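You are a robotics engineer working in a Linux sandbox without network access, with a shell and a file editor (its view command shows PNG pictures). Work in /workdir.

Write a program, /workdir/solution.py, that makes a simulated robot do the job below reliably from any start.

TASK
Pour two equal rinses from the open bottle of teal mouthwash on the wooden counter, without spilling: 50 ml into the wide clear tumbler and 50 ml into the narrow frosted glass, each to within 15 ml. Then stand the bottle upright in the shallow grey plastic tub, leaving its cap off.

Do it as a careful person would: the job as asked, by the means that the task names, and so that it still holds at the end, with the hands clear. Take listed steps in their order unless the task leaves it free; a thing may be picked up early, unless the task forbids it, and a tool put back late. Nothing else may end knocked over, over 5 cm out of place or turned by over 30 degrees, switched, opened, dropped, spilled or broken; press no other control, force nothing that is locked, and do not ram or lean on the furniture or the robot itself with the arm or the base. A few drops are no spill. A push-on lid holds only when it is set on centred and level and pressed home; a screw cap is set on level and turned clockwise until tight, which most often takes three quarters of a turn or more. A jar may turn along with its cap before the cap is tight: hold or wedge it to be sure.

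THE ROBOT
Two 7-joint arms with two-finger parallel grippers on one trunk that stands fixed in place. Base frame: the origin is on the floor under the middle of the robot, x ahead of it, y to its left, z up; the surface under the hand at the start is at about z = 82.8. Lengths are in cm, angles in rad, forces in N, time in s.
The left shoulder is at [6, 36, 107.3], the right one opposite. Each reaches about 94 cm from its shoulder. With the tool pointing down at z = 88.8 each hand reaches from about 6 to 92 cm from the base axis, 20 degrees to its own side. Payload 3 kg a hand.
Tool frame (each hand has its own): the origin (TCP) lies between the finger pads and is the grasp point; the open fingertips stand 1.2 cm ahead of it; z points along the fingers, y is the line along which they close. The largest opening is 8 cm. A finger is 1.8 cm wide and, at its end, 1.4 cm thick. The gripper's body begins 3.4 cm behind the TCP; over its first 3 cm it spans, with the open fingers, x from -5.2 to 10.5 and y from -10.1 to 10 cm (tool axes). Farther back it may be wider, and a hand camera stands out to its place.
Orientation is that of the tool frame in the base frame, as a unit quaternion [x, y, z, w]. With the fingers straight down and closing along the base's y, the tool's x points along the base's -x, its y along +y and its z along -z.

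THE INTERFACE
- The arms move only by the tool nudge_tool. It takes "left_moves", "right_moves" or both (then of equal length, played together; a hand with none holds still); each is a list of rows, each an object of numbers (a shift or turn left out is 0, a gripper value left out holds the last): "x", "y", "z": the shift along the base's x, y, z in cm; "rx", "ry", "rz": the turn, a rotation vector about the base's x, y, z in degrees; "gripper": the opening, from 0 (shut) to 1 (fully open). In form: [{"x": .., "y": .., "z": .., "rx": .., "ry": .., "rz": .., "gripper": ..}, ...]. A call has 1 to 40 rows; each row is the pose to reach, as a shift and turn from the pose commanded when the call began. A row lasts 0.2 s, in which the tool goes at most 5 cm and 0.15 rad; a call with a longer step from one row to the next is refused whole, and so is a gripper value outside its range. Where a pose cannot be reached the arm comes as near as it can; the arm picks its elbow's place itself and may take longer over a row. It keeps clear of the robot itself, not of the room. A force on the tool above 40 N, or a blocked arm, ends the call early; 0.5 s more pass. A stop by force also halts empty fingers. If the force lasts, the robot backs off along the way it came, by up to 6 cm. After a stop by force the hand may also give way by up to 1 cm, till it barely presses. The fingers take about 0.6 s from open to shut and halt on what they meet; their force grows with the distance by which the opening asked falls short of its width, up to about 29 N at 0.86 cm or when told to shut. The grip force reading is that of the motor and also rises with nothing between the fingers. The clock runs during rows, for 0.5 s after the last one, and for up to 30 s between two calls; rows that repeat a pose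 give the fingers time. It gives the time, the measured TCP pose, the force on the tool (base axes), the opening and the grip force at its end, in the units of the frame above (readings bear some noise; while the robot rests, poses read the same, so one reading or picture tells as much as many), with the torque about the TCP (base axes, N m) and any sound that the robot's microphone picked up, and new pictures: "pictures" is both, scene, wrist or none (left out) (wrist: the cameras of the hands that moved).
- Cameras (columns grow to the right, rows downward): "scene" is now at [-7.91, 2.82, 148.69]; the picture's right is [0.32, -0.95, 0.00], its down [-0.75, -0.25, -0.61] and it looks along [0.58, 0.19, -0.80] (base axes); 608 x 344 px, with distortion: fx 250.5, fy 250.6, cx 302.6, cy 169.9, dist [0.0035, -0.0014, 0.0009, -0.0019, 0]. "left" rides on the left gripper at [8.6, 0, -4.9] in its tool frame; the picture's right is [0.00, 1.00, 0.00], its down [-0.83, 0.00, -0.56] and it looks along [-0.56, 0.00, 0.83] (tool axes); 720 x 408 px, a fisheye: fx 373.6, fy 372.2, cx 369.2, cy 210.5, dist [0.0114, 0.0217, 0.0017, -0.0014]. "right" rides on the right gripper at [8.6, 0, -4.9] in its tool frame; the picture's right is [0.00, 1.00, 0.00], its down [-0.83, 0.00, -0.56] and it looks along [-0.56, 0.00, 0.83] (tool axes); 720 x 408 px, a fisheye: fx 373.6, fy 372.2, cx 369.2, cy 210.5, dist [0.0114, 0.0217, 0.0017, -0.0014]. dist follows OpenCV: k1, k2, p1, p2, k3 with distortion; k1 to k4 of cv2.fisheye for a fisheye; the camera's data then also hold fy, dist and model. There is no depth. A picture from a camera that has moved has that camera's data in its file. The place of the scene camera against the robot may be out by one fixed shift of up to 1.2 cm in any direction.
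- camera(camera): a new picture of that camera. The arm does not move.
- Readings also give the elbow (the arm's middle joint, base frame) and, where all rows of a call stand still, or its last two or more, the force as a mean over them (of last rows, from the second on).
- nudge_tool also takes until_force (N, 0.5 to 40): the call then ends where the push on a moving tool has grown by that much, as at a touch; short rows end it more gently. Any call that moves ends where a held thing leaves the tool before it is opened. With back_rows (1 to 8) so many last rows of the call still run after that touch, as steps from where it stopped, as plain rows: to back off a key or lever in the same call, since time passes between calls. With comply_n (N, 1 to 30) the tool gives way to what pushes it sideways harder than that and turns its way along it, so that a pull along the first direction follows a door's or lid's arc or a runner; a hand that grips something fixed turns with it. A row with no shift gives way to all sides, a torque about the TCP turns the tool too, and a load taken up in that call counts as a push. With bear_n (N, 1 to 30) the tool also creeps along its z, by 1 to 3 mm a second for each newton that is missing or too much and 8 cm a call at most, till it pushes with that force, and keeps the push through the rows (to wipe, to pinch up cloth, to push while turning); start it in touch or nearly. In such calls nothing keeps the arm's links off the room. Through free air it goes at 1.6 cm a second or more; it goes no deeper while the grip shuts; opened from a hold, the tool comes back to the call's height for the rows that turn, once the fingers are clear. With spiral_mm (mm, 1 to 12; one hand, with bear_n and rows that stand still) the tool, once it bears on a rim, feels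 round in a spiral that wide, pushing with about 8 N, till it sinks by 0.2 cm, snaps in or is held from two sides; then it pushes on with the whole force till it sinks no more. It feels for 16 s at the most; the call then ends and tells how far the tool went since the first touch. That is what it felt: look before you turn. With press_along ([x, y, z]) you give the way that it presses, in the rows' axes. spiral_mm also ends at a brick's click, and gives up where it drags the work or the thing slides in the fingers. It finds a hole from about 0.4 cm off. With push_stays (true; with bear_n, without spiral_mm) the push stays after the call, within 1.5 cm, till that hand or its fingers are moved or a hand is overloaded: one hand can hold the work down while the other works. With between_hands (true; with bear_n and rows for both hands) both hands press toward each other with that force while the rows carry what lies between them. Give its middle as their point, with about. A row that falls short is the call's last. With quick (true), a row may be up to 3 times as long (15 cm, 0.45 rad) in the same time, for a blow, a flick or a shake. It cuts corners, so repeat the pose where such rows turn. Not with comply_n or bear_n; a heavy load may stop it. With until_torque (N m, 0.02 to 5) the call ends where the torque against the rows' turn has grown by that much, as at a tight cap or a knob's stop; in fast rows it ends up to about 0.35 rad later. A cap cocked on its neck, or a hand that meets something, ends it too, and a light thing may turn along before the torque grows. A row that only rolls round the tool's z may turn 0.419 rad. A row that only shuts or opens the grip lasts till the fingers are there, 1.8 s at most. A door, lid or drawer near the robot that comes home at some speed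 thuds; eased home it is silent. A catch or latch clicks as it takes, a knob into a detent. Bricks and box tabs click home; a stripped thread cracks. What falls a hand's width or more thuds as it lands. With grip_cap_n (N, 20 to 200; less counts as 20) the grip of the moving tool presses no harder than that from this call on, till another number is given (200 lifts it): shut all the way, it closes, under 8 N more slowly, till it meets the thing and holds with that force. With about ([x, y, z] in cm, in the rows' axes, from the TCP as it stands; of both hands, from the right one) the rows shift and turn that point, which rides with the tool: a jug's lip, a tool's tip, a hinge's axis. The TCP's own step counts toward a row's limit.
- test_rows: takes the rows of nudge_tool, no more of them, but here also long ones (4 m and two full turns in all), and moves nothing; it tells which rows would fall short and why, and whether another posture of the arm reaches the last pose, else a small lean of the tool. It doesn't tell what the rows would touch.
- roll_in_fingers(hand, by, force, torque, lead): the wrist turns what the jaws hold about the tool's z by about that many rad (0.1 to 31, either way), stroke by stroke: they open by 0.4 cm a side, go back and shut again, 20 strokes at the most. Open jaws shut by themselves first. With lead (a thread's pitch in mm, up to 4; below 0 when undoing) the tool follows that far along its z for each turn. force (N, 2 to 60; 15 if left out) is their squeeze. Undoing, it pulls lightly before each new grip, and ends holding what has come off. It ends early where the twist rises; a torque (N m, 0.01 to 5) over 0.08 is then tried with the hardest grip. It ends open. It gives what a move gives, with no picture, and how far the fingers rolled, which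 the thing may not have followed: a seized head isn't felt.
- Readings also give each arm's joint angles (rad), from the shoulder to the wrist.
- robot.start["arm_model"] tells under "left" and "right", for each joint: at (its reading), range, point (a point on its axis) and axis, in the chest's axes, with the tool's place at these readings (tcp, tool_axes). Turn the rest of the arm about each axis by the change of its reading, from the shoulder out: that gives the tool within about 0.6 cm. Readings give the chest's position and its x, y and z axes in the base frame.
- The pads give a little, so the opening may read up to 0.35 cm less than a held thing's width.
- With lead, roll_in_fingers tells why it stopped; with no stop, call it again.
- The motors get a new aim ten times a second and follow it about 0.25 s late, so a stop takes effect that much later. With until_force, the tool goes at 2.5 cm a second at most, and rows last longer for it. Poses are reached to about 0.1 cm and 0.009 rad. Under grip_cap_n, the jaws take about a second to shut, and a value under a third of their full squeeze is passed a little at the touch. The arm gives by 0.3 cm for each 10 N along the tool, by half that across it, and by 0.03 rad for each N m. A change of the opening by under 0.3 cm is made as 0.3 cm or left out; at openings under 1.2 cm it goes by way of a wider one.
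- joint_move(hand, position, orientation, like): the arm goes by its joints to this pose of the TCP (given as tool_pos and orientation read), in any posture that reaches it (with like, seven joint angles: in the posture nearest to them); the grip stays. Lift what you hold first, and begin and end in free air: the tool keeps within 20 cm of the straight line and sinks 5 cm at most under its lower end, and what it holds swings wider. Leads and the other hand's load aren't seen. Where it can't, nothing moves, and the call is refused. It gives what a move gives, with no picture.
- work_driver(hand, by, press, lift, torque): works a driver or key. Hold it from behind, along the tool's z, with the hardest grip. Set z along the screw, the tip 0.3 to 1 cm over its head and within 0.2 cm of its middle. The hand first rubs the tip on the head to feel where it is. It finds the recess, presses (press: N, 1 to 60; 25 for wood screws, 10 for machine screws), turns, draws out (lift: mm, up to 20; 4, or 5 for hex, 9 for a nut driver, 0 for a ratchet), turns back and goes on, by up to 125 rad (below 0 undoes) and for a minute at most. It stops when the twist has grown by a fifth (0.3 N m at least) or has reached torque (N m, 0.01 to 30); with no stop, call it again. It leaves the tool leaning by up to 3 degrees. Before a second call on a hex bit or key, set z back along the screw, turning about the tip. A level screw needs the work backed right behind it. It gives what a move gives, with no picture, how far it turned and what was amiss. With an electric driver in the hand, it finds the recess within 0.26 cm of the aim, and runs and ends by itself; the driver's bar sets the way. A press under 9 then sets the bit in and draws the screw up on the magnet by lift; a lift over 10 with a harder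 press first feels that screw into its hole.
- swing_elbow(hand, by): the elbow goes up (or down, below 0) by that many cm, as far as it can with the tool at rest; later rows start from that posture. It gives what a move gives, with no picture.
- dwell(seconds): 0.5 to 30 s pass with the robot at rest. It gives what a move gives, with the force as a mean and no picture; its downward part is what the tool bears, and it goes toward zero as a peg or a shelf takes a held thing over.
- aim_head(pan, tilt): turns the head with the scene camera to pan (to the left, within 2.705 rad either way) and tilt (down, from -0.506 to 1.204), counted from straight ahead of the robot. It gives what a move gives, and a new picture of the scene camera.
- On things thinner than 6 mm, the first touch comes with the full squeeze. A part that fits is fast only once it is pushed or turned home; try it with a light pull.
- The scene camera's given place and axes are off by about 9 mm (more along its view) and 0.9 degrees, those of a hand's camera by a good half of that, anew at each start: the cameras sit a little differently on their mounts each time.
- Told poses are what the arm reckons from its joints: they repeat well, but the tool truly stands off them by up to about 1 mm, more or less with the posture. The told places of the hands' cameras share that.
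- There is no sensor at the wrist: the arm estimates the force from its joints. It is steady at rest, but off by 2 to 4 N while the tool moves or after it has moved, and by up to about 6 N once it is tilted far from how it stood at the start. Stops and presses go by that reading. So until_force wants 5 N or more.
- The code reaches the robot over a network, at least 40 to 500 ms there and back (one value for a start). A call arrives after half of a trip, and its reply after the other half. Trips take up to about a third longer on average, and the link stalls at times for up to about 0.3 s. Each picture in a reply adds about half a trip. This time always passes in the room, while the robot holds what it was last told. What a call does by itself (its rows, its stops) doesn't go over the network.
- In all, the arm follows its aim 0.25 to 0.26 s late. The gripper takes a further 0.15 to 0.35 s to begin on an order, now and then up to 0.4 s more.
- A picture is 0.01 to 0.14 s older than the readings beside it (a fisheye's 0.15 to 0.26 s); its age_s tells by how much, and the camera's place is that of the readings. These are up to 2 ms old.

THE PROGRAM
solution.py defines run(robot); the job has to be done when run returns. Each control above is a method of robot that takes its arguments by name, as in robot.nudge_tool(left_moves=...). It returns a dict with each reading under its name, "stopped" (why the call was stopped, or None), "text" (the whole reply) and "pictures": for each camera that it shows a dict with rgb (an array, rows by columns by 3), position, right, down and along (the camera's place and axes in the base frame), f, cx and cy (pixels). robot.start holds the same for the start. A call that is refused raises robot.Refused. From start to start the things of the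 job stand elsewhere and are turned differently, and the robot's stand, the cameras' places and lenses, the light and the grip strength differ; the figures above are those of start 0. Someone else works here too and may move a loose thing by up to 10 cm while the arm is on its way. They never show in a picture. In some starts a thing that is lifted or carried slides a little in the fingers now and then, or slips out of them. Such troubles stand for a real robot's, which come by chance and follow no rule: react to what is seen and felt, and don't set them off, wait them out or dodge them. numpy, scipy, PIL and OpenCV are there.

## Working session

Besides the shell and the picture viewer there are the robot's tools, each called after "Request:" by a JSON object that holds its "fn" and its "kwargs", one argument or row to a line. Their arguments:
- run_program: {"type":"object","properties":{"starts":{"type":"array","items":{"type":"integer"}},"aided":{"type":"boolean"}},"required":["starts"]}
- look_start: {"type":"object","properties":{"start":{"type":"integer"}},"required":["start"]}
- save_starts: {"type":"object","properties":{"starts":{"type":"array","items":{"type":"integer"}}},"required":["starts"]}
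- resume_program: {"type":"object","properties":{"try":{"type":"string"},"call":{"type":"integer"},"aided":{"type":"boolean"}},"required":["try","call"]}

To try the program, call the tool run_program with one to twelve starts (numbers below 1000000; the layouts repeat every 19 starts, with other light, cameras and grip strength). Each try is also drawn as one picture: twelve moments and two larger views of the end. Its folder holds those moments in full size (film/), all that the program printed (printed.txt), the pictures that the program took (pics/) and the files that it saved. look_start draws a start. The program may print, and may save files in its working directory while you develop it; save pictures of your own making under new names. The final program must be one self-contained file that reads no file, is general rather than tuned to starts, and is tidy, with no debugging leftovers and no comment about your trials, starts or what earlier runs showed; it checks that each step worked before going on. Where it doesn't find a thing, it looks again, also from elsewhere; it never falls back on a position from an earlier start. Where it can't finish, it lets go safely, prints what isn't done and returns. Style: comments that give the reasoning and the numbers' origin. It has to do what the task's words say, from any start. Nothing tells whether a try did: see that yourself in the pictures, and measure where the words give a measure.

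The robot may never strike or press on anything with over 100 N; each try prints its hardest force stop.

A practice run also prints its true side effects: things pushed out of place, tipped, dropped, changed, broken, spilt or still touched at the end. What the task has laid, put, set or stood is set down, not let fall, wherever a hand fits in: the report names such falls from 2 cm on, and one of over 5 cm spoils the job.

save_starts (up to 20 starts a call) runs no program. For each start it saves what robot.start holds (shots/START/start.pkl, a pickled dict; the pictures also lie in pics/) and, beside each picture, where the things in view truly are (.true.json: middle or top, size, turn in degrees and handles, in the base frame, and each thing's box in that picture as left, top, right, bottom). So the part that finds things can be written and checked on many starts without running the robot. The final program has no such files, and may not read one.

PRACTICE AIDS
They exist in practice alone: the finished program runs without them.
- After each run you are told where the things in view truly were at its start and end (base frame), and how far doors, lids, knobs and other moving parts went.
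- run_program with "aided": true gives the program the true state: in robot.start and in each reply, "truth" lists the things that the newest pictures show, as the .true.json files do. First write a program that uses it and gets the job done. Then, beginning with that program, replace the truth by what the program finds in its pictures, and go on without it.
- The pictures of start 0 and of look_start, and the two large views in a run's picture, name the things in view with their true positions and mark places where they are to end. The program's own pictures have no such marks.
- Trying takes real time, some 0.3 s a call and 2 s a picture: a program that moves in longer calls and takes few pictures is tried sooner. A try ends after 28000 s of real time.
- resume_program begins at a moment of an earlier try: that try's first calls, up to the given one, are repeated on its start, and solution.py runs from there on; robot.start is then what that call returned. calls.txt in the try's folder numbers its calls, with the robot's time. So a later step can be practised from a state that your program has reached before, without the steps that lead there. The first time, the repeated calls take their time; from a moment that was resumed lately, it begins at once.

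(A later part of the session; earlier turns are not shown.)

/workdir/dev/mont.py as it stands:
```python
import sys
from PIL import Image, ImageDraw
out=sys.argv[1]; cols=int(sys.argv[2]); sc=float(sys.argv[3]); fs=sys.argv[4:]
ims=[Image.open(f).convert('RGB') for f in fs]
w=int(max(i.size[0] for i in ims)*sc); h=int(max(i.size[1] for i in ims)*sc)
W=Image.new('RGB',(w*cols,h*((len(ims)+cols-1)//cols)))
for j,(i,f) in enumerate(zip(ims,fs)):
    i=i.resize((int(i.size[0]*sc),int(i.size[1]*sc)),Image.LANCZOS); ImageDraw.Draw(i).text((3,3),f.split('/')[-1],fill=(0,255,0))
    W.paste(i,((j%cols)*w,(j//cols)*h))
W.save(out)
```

View /tmp/m2.png

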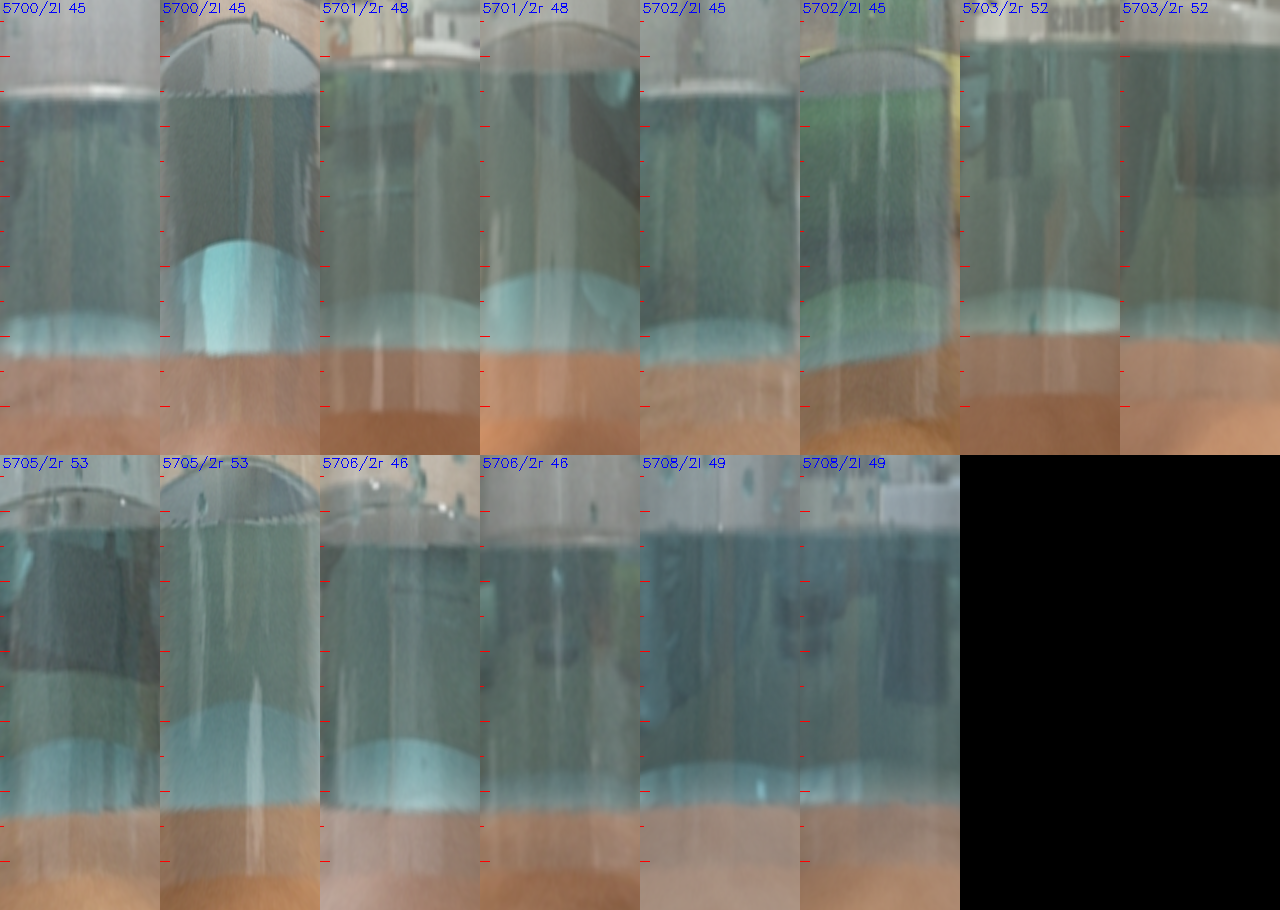

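View /tmp/m.png

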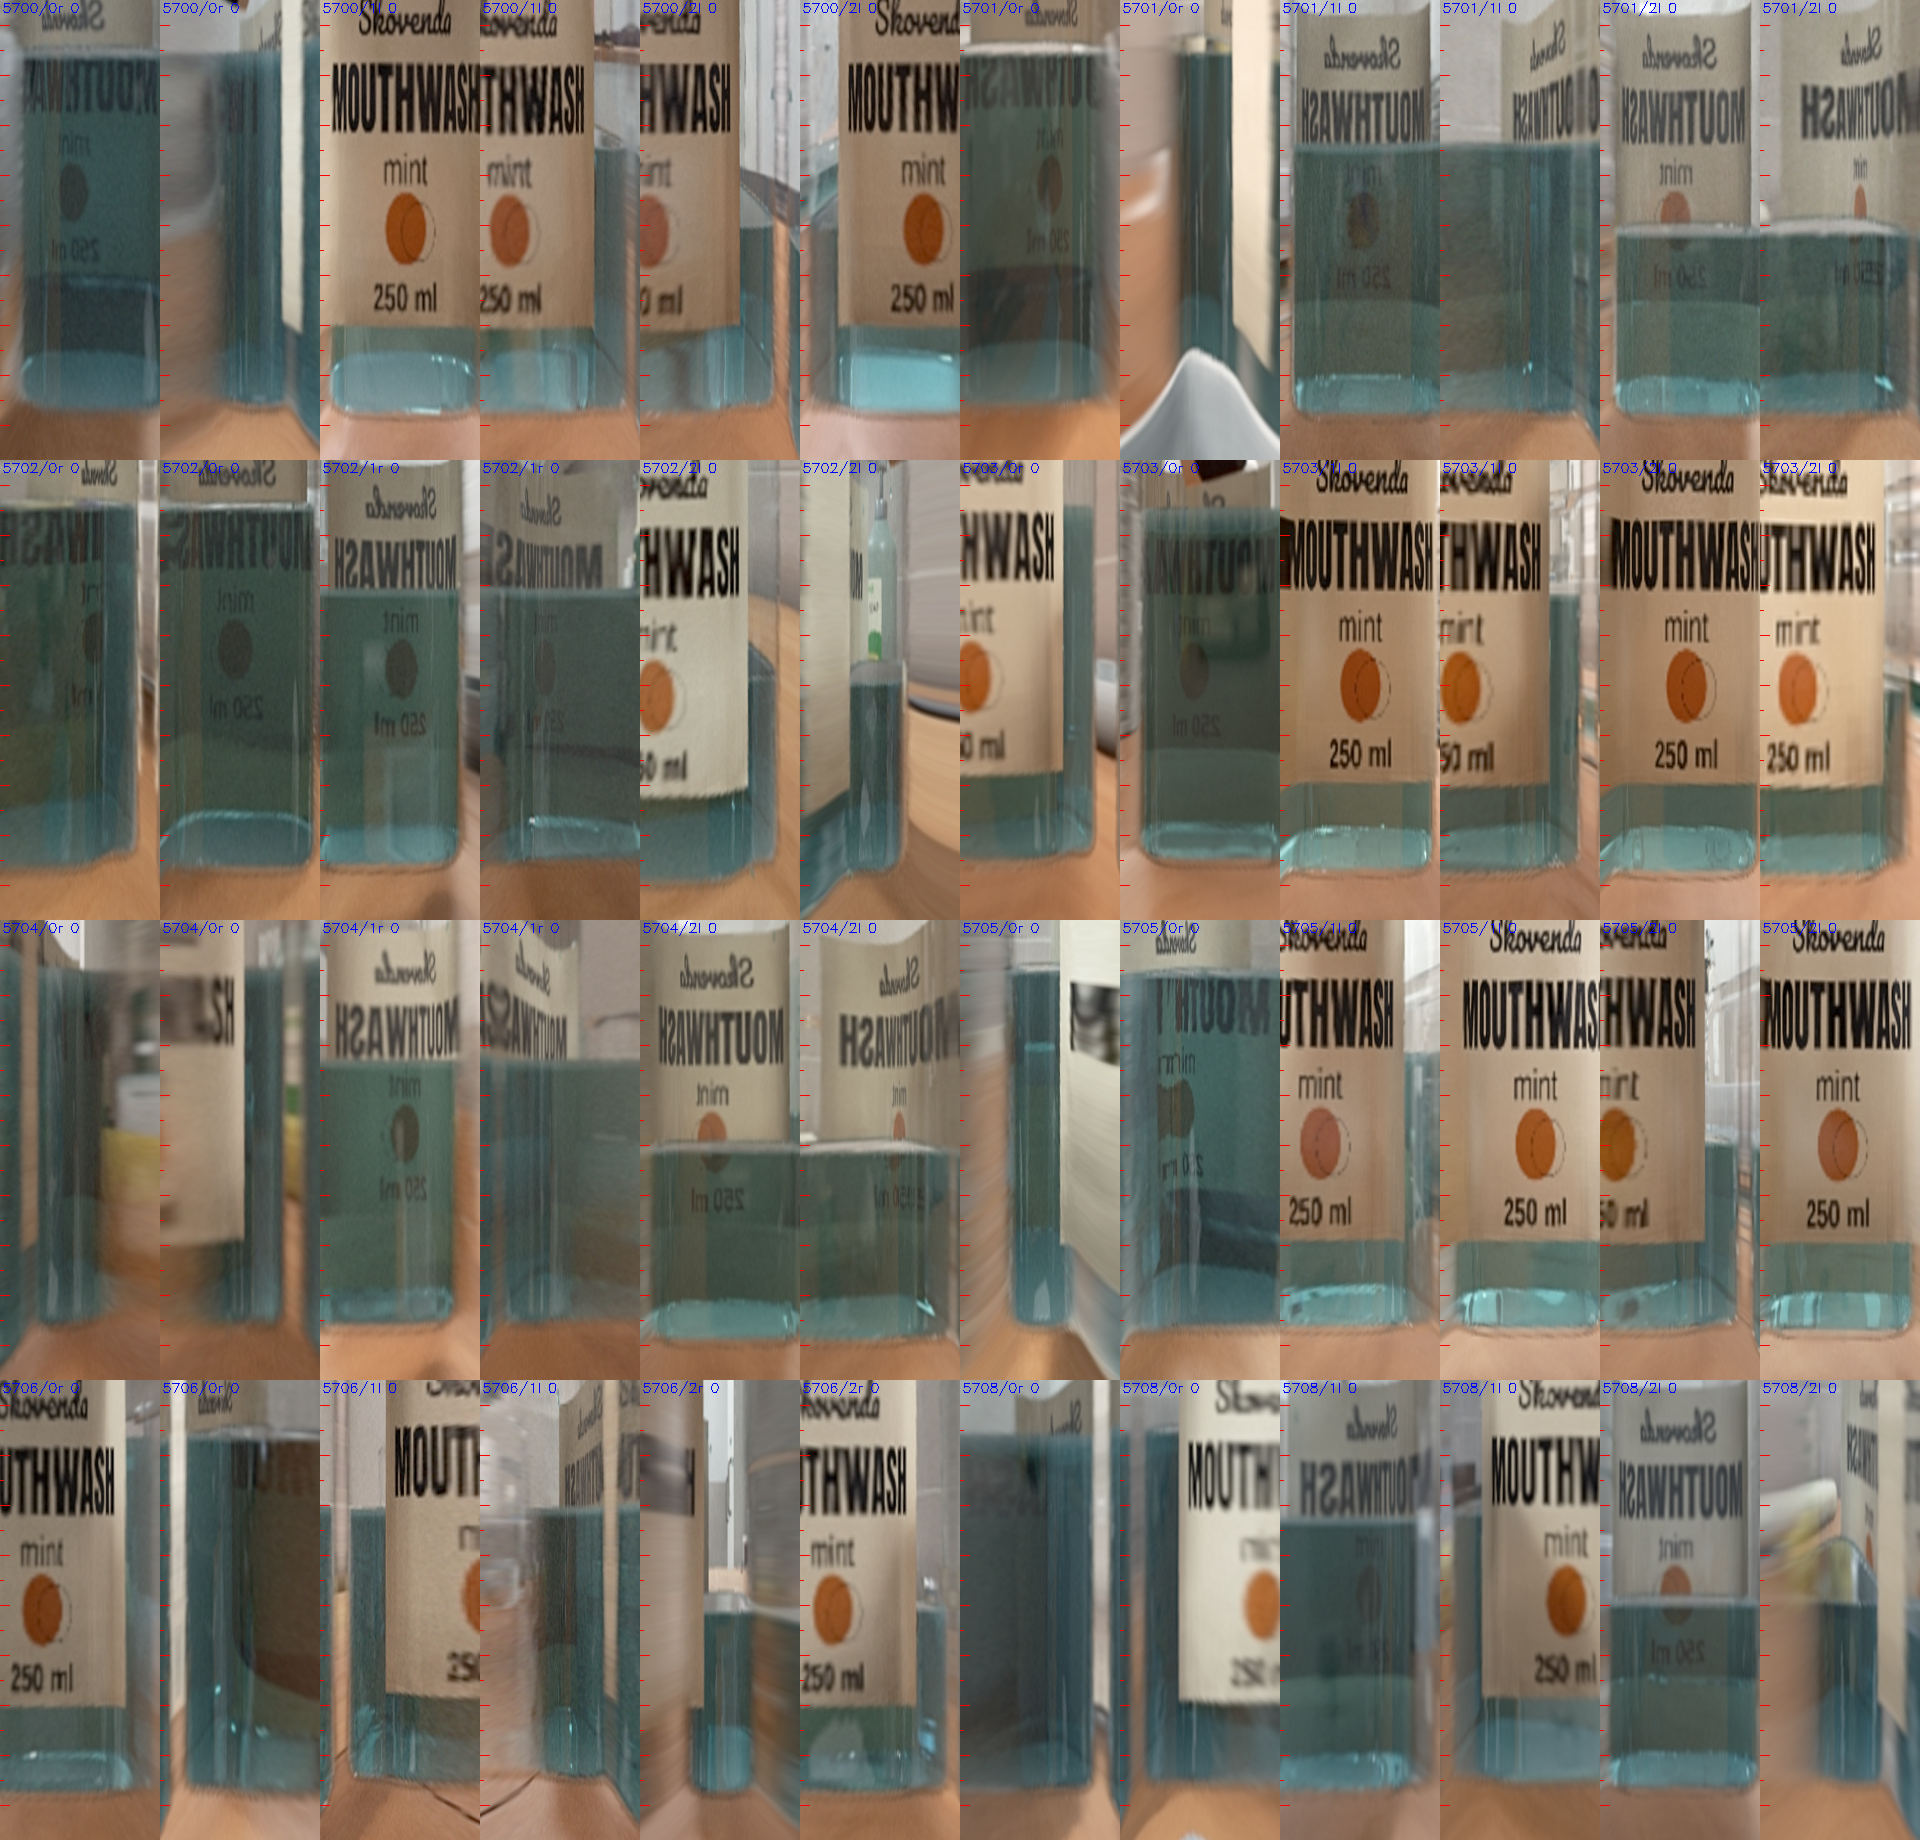

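```bash
cd /workdir/dev; sed -n 8,48p /workdir/runs/022_start5708/calls.txt | tr '\n' ';'; echo; ls /workdir/runs/022_start5708/pics | grep png | sed -n 11,24p | tr '\n' ' '; echo;  ls /workdir/runs/022_start5707/pics | grep png | sed -n 11,24p | tr '\n' ' '; cd /workdir/runs; python ../dev/mont.py /tmp/m.png 4 0.62 $(ls 022_start5708/pics/*.png | sed -n 12,19p) $(ls 022_start5707/pics/*.png | sed -n 12,19p)
```

```text
8 12.3 s nudge_tool;9 12.4 s camera;10 16.2 s nudge_tool;11 19.5 s nudge_tool;12 19.6 s camera;13 21.9 s nudge_tool;14 21.9 s camera;15 23.8 s nudge_tool;16 23.8 s camera;17 26.1 s nudge_tool;18 26.1 s camera;19 29.8 s nudge_tool;20 50.6 s nudge_tool;21 50.8 s test_rows;22 55.5 s nudge_tool;23 55.6 s camera;24 57.5 s nudge_tool;25 59.4 s nudge_tool;26 59.5 s camera;27 61.4 s nudge_tool;28 62.6 s nudge_tool;29 62.7 s camera;30 63.0 s test_rows;31 66.9 s nudge_tool;32 67.2 s test_rows;33 70.0 s nudge_tool;34 70.1 s camera;35 70.4 s test_rows;36 73.7 s nudge_tool;37 74.3 s test_rows;38 79.8 s nudge_tool;39 79.9 s camera;40 81.8 s nudge_tool;41 83.5 s nudge_tool;42 83.6 s camera;43 85.5 s nudge_tool;44 85.5 s camera;45 88.5 s test_rows;46 90.9 s nudge_tool;47 90.9 s camera;48 91.7 s test_rows;
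022_left.png 028_right.png 032_right.png 036_right.png 042_right.png 049_right.png 052_right.png 055_right.png 059_right.png 062_right.png 065_left.png 066_right.png 067_left.png 067_right.png 
022_left.png 029_left.png 032_left.png 036_left.png 039_left.png 043_left.png 045_left.png 049_left.png 050_left.png 054_left.png 056_left.png 058_left.png 061_left.png 064_left.png 
```

View /tmp/m.png

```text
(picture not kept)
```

```bash
sed -n 640,945p /workdir/solution.py
```

```text
def posture(hand, tools):
    """How the arm holds these poses, with its elbow up as its controller keeps it: how easily
    (1 with room to spare in all joints, 0 at a limit), the reading of joint 7 (rad), and balls
    that fill wrist, forearm and elbow.  The lengths are those of robot.start['arm_model']: the
    wrist's centre lies 20.7 cm behind the TCP and 8.8 cm off the tool's axis, upper arm and
    forearm are 32.7 and 39.3 cm long, and joint 5 is bent 0.21 rad against the forearm."""
    shoulder = np.array([6, 36 * SIDE[hand], 107.3])
    x, z = tools[..., :3, 0], tools[..., :3, 2]
    centre = place_of(tools) - 20.7 * z
    offset = unit(across(shoulder + 20 * UP - centre, z))
    for _ in range(20):
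        wrist = centre + 8.8 * offset
        reach = norm(wrist - shoulder)
        along = unit(wrist - shoulder)
        normal = unit(np.cross(UP, along))
        above = np.cross(along, normal)
        bend = np.arccos(np.clip((39.28 ** 2 + reach ** 2 - 32.66 ** 2) / (2 * 39.28 * reach), -1, 1))[..., None]
        axis5 = np.cos(bend + 0.21) * along - np.sin(bend + 0.21) * above
        wanted = unit(-across(axis5, z))
        offset = unit(0.5 * offset + wanted)
    elbow = wrist - 39.28 * (np.cos(bend) * along - np.sin(bend) * above)
    axis6 = np.cross(z, offset)
    q5 = np.arctan2(dot(np.cross(normal, axis6), axis5), dot(normal, axis6))
    q6 = np.arccos(np.clip(dot(axis5, z), -1, 1))
    q7 = wrap(0.785 - SIDE[hand] * np.arctan2(dot(np.cross(offset, x), z), dot(offset, x)), 2 * np.pi) - 0.785
    ease = np.min([(2.3 - np.abs(q5)) / 0.7, (q6 - 0.15) / 0.5, (3 - q6) / 0.4,
                   (2.76 - np.abs(q7 + 0.785)) / 0.4, 1 - 20 * norm(offset - wanted)], 0)
    # Joint 7 runs from -3.65 to 2.08.  With joint 6 near 0 the wrist is singular: a small swing
    # of the elbow then changes joints 5 and 7 a lot, and only the robot can tell if it will do.
    singular = q6 < 0.4
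    ease = np.min([np.where(singular, np.maximum(ease, DOUBTFUL), ease), (71 - reach) / 5, (reach - 27) / 8], 0)
    q7 = np.where(singular, np.nan, q7)
    inward = -SIDE[hand] * axis6        # the forearm's cover bulges to this side
    parts = [(wrist, 6.0), (wrist + 8 * inward, 5.3), (0.72 * wrist + 0.28 * elbow + 4 * inward, 6.7),
             (0.45 * wrist + 0.55 * elbow, 6.7), (0.2 * wrist + 0.8 * elbow, 7.0), (elbow, 8.0)]
    return ease, q7, np.stack([np.concatenate([p, np.full_like(bend, r)], -1) for p, r in parts], -2)


def gap_between(balls, others):
    """Distance of each of the balls from the nearest of the others (k, 4)."""
    gaps = [(cdist(some, others[:, :3]) - others[:, 3]).min(1) for some in batches(balls[..., :3].reshape(-1, 3))]
    return np.concatenate(gaps).reshape(balls.shape[:-1]) - balls[..., 3]


class Limb:
    """An arm with its fingers at an opening, and with the bottle in them if a grip is given."""

    def __init__(self, hand, opening, grip=None):
        self.hand, self.grip = hand, grip
        self.own = hand_balls(opening)
        self.load = np.zeros((0, 4)) if grip is None else held_balls(grip)

    def balls(self, tools):
        """All that it takes up in these poses, as (k, 4), thinned out to one ball in 2 cm."""
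        parts = [posture(self.hand, tools)[2], placed(self.own, tools), placed(self.load, tools)]
        balls = np.concatenate(parts, -2).reshape(-1, 4)
        return balls[np.unique((balls / 2).round(), axis=0, return_index=True)[1]] + [0, 0, 0, 0.5]

    def assess(self, room, paths, skip=(), others=None):
        """For each path (n, k, 4, 4), the least ease of the arm and its least gap to the room on
        the way.  The other arm's balls count as 4 cm thicker, since its posture is less sure."""
        ease, q7, arm = posture(self.hand, paths)
        ease = np.where((np.abs(np.diff(q7)) > 2).any(1), -1, ease.min(1))
        gap = np.full(len(paths), -1.0)
        able = ease > 0
        skip = tuple(skip) + (() if self.grip is None else ('bottle',))
        parts = [(np.concatenate([arm[able], placed(self.own, paths[able])], 2), skip),
                 (placed(self.load, paths[able]), skip + ('counter',))]
        gaps = [room.gap(balls[..., :3], unseen) - balls[..., 3] for balls, unseen in parts]
        if others is not None:
            gaps += [gap_between(balls, others) - 4 for balls, _ in parts]
        gap[able] = np.concatenate(gaps, 2).min((1, 2), initial=np.inf)
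        return ease, gap

    def rate(self, room, paths, skip=(), others=None, least=0.5):
        """A mark for each path: up to 2 for ease and 3 cm of room, -inf where it cannot be gone."""
        ease, gap = self.assess(room, paths, skip, others)
        mark = np.sqrt(np.clip(ease, 0, 1)) + np.sqrt(np.clip((gap - least) / 3, 0, 1)) - (ease <= DOUBTFUL)
        return np.where((ease > 0) & (gap > least), mark, -np.inf)


def yaw_and_lean(tool):
    """A tool's orientation as a lean (rotation vector) from straight down, then a turn about the vertical."""
    q = Rotation.from_matrix(axes_of(tool) @ DOWN.T).as_quat()
    yaw = np.degrees(2 * np.arctan2(q[2], q[3]))
    return yaw, turn_of(about(2, -yaw) @ axes_of(tool) @ DOWN.T)


def glide(a, b, step=4.5, spin=8.0, long_way=False):
    """Poses from a to b in steps of at most so many cm and degrees.  The lean changes evenly in
    the hand's own axes, so a bottle in it is never tipped farther than at a or b."""
    (yaw_a, lean_a), (yaw_b, lean_b) = yaw_and_lean(a), yaw_and_lean(b)
    swing = wrap(yaw_b - yaw_a)
    swing -= 360 * np.copysign(long_way, swing)
    way = place_of(b) - place_of(a)
    count = int(np.ceil(max(norm(way) / step, 1.05 * np.hypot(swing, norm(lean_b - lean_a)) / spin, 1)))
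    t = np.arange(1, count + 1)[:, None] / count
    return pose(place_of(a) + t * way, about(2, yaw_a + t[:, 0] * swing) @ turn(lean_a + t * (lean_b - lean_a)) @ DOWN)


def through(first, keys, **pace):
    return np.concatenate([glide(a, b, **pace) for a, b in zip([first, *keys], keys)])


def hover(hand, tool, height):
    """A pose over this one, with the fingers nearly down, in which the wrist can turn freely.
    At a pitch of 75 degrees a held bottle leans by 30 at most, far from where it would spill."""
    axes = tool_axes(yaw_and_lean(tool)[0], 75.0)
    inward = unit((np.array([6, 36 * SIDE[hand], 0]) - place_of(tool)) * [1, 1, 0])
    over = np.r_[place_of(tool)[:2], max(TOP + height, place_of(tool)[2])]
    options = pose(over + np.arange(0, 21, 4)[:, None] * inward, axes)
    return options[np.argmax(np.minimum(posture(hand, options)[0], 0.4))]


def routes(room, limb, a, b, others):
    """Paths through free air from a to b, the shortest first: two for each way round that the
    wrist may turn.  With the TCP 23 cm over the counter a held bottle clears the glasses by 3 cm."""
    # An arm that has once been stretched straight does not bend back by itself.
    if posture(limb.hand, b)[0] <= 0:
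        return []
    found = {False: [], True: []}
    for height, long_way in itertools.product((23, 29, 35), found):
        over_a, over_b = hover(limb.hand, a, height), hover(limb.hand, b, height)
        for start, end in itertools.product(([over_a], []), ([over_b], [])):
            leave, arrive = (start or [a])[0], (end or [b])[0]
            parts = [through(a, start)] if start else []
            parts += [glide(leave, arrive, long_way=long_way)] + ([glide(arrive, b)] if end else [])
            path = np.concatenate(parts)
            ease, gap = limb.assess(room, path[None, :max(len(path) - 1, 1)], others=others)
            if ease[0] > 0 and gap[0] > 0.5:
                found[long_way].append((len(path) + 12 * max(3 - gap[0], 0) + 40 * max(0.5 - ease[0], 0), path))
    best = [route for some in found.values() for route in sorted(some, key=lambda f: f[0])[:2]]
    return [path for _, path in sorted(best, key=lambda f: f[0])]


# ---------------------------------------------------------------------------- planning

# The fingers take the flask by its flat faces, coming along its wide side with the camera on
# top, so that pouring is a plain pitch forward.  These are the tool's poses in the bottle's frame:
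# as deep as the palm allows, which stays 0.5 cm off the shoulder.  The steeper one lifts the
# hand over the basin, but dips the camera lower in a pour.
GRIPS = [pose((-1.3, 0, 8.5), tool_axes(0.0, 45.0)), pose((-1.9, 0, 8.4), tool_axes(0.0, 57.0))]
HELD, OPEN = 4.2, 6.4           # openings of the fingers: on the flask, and 1.1 cm off each face
BACK_OFF = np.array([-3.4, 0, 7.3])     # from the grip to where the fingertips are over the mouth
LIFT = 13 * UP                          # the bottle's foot then clears the glasses by 2.5 cm
RINSES = ('tumbler', 'glass')
ENTRY_TILT = 30.0                       # a pour begins and ends here; a full bottle runs over at 60


def flask_cells():
    """The middles of cells of 0.25 cm that fill the bottle's hollow, and one cell's volume."""
    x, y, z = grid(*(np.arange(low + 0.125, high, 0.25) for low, high in ((-4, 4), (-2.25, 2.25), (FLASK_FLOOR, 14.6))))
    half = np.interp(z, *FLASK.T)
    inside = (x / (half - FLASK_WALL)) ** 4 + (y / (half * FLASK_FLAT - FLASK_WALL)) ** 4 < 1
    return np.column_stack([x, y, z])[inside], 0.25 ** 3


CELLS, CELL = flask_cells()


def lip_of(roll):
    """The lowest point of the mouth, for a bottle that is rolled about its axis and then tipped."""
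    mouth = flask_ring(FLASK[-1, 0], 48, FLASK_WALL)
    return mouth[np.argmax(mouth @ heading(-roll))]


def tilt_for(content, roll):
    """The tilt at which the bottle keeps just this much; it loses about 7 ml for each degree."""
    tilts = np.arange(120.0, 39.0, -4.0)
    depths = (CELLS - lip_of(roll)) @ (about(1, tilts) @ about(2, roll))[:, 2].T
    return float(np.interp(content, (depths < 0).sum(0) * CELL, tilts))


def rate_stands(room, hand, grip, bottles):
    """How well the hand can set the bottle down in each pose and leave it, or come and take it."""
    keys = [bottles @ shifted(grip, by) for by in (BACK_OFF, BACK_OFF / 2, 0 * UP, LIFT / 2, LIFT)]
    return Limb(hand, OPEN).rate(room, np.stack(keys, 1), ('bottle',), least=0.2)


def tub_stands(room, hand, grip):
    """Poses for the bottle in the tub, the best first.  The tub's floor is 6.6 cm wide and the
    flask 4.2 cm thick; turned by 20 degrees it still has 0.5 cm on each side."""
    tub = room.things['tub']
    end, swing, along = grid((0, 180), np.arange(-20, 21, 5), (0, -2.5, 2.5))
    bottles = pose(tub.place + along[:, None] * heading(tub.yaw) + TUB_FLOOR * UP, about(2, tub.yaw + end + swing))
    marks = rate_stands(room, hand, grip, bottles) - (swing / 22) ** 2 - np.abs(along) / 12
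    return ranked(marks, bottles)


def ranked(marks, options):
    """(mark, option) for all that can be done, the best first."""
    return [(marks[i], options[i]) for i in np.argsort(-marks) if np.isfinite(marks[i])]


class Pour(namedtuple('Pour', 'name azimuth roll lift')):
    """A way to pour into the named glass: the bottle is rolled about its axis and tips toward
    azimuth; its lip stays lift above the least height that the glass allows."""

    # The stream lands 1 to 2 cm beyond the lip, so the lip stays this far short of the middle.
    SHORT = {'tumbler': 1.4, 'glass': 0.7}

    def bottle(self, grip, tilts):
        """The bottle's poses for a glass at the origin and an azimuth of 0.  The lip sinks as the
        bottle tips: as far as leaves 1.2 cm between the rim and the bottle or the hand.  At the
        entry tilt it is another 5.5 cm higher, so that the foot clears a glass that was moved."""
        axes = about(1, tilts) @ about(2, self.roll)
        heights = SOLIDS[self.name][3] + np.arange(17, 1.4, -0.25)
        lips = np.multiply.outer(heights + TOP, UP) - [self.SHORT[self.name], 0, 0]
        bottles = pose(lips[:, None] - axes @ lip_of(self.roll), axes)
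        balls = placed(np.vstack([hand_balls(HELD), held_balls(grip)]), bottles @ grip)
        gap = (gap_to(self.name, Thing(TOP * UP, 0.0), balls[..., :3]) - balls[..., 3]).min(-1)
        lowest = np.maximum((gap > 1.2).cumprod(0).sum(0) - 1, 0)
        lifts = self.lift + np.interp(tilts, (ENTRY_TILT, 65), (5.5, 0))
        return shifted(bottles[lowest, np.arange(len(tilts))], np.multiply.outer(lifts - TOP, UP))

    def tools(self, room, grip, tilts):
        glass = pose(room.things[self.name].place, about(2, self.azimuth))
        return glass[..., None, :, :] @ self.bottle(grip, np.array(tilts, float)) @ grip

    def sweep(self, room, grip, remains):
        """The hand's poses from the entry tilt until the bottle keeps so much, and for 6 degrees
        more: the flow lags behind the tilt, and the bottle may be emptier than it looked."""
        return self.tools(room, grip, tilts_between(ENTRY_TILT, tilt_for(remains, self.roll) + 6))


def tilts_between(first, last, step=7.0):
    return np.linspace(first, last, int(abs(last - first) / step) + 2)


def pours(room, hand, grip, name, remains):
    """Ways to pour into a glass until the bottle keeps so much, the best first.  A rolled bottle
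    pours from a corner of its mouth and a high lip aims worse, so both are last resorts."""
    azimuths = np.arange(0.0, 360.0, 10.0)
    limb, marks, options = Limb(hand, HELD, grip), [], []
    for roll, lift in ((0, 0), (0, 1.5), (20, 0), (-20, 0), (35, 0), (-35, 0), (0, 3)):
        paths = Pour(name, azimuths, roll, lift).sweep(room, grip, remains)
        marks.append(limb.rate(room, paths, (name,), least=1.0) - np.sqrt(abs(roll)) / 5 - lift / 3)
        options += [Pour(name, azimuth, roll, lift) for azimuth in azimuths]
        if np.max(marks[-1]) > 1.5:
            break
    return ranked(np.concatenate(marks), options)


def viewpoints(room, hand, name, steepness, others, screens, distances=(22, 28, 35, 42, 50)):
    """Poses from which the hand's camera, under the hand, sees a thing from nearby and so
    many degrees above the level, the best first.  The arm keeps clear of the balls in others,
    and its sight of those in screens."""
    azimuth, slope, distance, pan = grid(range(0, 360, 10), steepness + np.array([0, 8, 16]), distances, (0, -28, 28))
    target = room.things[name].place + 3 * UP
    away = np.sin(np.radians(slope))[:, None] * UP - np.cos(np.radians(slope))[:, None] * heading(azimuth)
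    axes = tool_axes(azimuth + pan + 180, 180 - 34 - slope)
    tools = pose(target + distance[:, None] * away - axes @ CAMERA, axes)
    marks = Limb(hand, 8.0).rate(room, tools[:, None], others=others, least=2.0)
    # The cone from the camera to the thing's foot, as a row of balls that shrink toward the camera.
    share = np.linspace(0.08, 1, 16)
    cone = np.dstack([target + (distance[:, None] * share)[..., None] * away[:, None],
                      np.tile((1 - share) * 3.5, (len(tools), 1))])
    clear = np.minimum(room.gap(cone[..., :3], (name, 'counter')) - cone[..., 3], gap_between(cone, screens)).min(1)
    # Bare wood is the best ground to see mouthwash against, and the dark floor past the counter's edge the worst.
    behind = target - 2 * UP + 9 * heading(azimuth)
    ground = np.clip(room.gap(behind, ('counter', name)), 0, 3) / 8 + np.minimum(behind[:, 0] - room.front - 2, 0) / 4
    marks += np.clip(clear, -2, 1.5) / 2 + ground - (slope - steepness) / 25 - distance / 18 - np.abs(pan) / 100
    return ranked(np.where(clear > -1.5, marks, -np.inf), tools)


# ---------------------------------------------------------------------------- driving

class Arms:
    """The robot's controls, in terms of poses."""

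    def __init__(self, robot):
        self.robot, self.reading = robot, robot.start
        self.mounts = {hand: np.zeros(6) for hand in SIDE}

    def tool(self, hand):
        axes = Rotation.from_quat(self.reading[hand + '_orientation']).as_matrix()
        return pose(self.reading[hand + '_tool_pos'], axes)

    def opening(self, hand):
        return self.reading[hand + '_gripper_width']

    def view(self, hand):
        """The picture that came with the last reading."""
        return View(self.reading['pictures'][hand], self.mounts[hand])

    def look(self, hand):
        return View(self.robot.camera(camera=hand)['pictures'][hand], self.mounts[hand])

    def turns(self, hand, path):
        """The rotation vectors from the hand to each pose; they go on smoothly past half a turn."""
        q = Rotation.from_matrix(axes_of(path) @ axes_of(self.tool(hand)).T).as_quat()
        q *= np.cumprod(np.where(dot(q, np.vstack([[0, 0, 0, 1], q[:-1]])) < 0, -1, 1))[:, None]
        return 2 * np.degrees(np.arctan2(norm(q[:, :3]), q[:, 3]))[:, None] * unit(q[:, :3])

    def rows(self, hand, path):
        """Rows count from the commanded pose, which is the measured one to 0.1 cm."""
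        moves = np.column_stack([place_of(path) - place_of(self.tool(hand)), self.turns(hand, path)])
        return {hand + '_moves': [dict(zip(('x', 'y', 'z', 'rx', 'ry', 'rz'), row)) for row in moves.tolist()]}

    def reaches(self, hand, path):
        some = np.unique(np.linspace(len(path) - 1, 0, 40).round().astype(int))
        try:
            return 'every row is in reach' in self.robot.test_rows(**self.rows(hand, path[some]))['text']
        except self.robot.Refused:
            return False
```

```bash
tail -22 /workdir/solution.py; cd /workdir/dev; cmp solution_022.py /workdir/solution.py && echo same; grep -n -i "start\b\|trial\|run [0-9]\|earlier\|debug\|todo:" /workdir/solution.py; awk 'length>120' /workdir/solution.py | wc -l
```

```text
                    self.stand_aside([])
                for hand in SIDE:
                    self.park(hand)
                return
            except Setback as setback:
                print(f'Setback: {setback}.')
                self.hold = None if isinstance(setback, Missing) else self.hold


def run(robot):
    job = Job(robot)
    try:
        job.work()
    except (Unfinished, Setback) as reason:
        print(f'Stopped: {reason}.')
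    finally:
        job.leave()
    for step in job.todo:
        print('Not done: ' + ('the bottle is not in the tub.' if step == 'tub' else f'the rinse in the {step}.'))
    for name in RINSES:
        if job.poured[name] > RINSE + 15:
            print(f'Not done right: the {name} holds too much.')
same
643:    that fill wrist, forearm and elbow.  The lengths are those of robot.start['arm_model']: the
763:        for start, end in itertools.product(([over_a], []), ([over_b], [])):
764:            leave, arrive = (start or [a])[0], (end or [b])[0]
765:            parts = [through(a, start)] if start else []
911:        self.robot, self.reading = robot, robot.start
1480:        if self.todo:
1505:    for step in job.todo:
0
```

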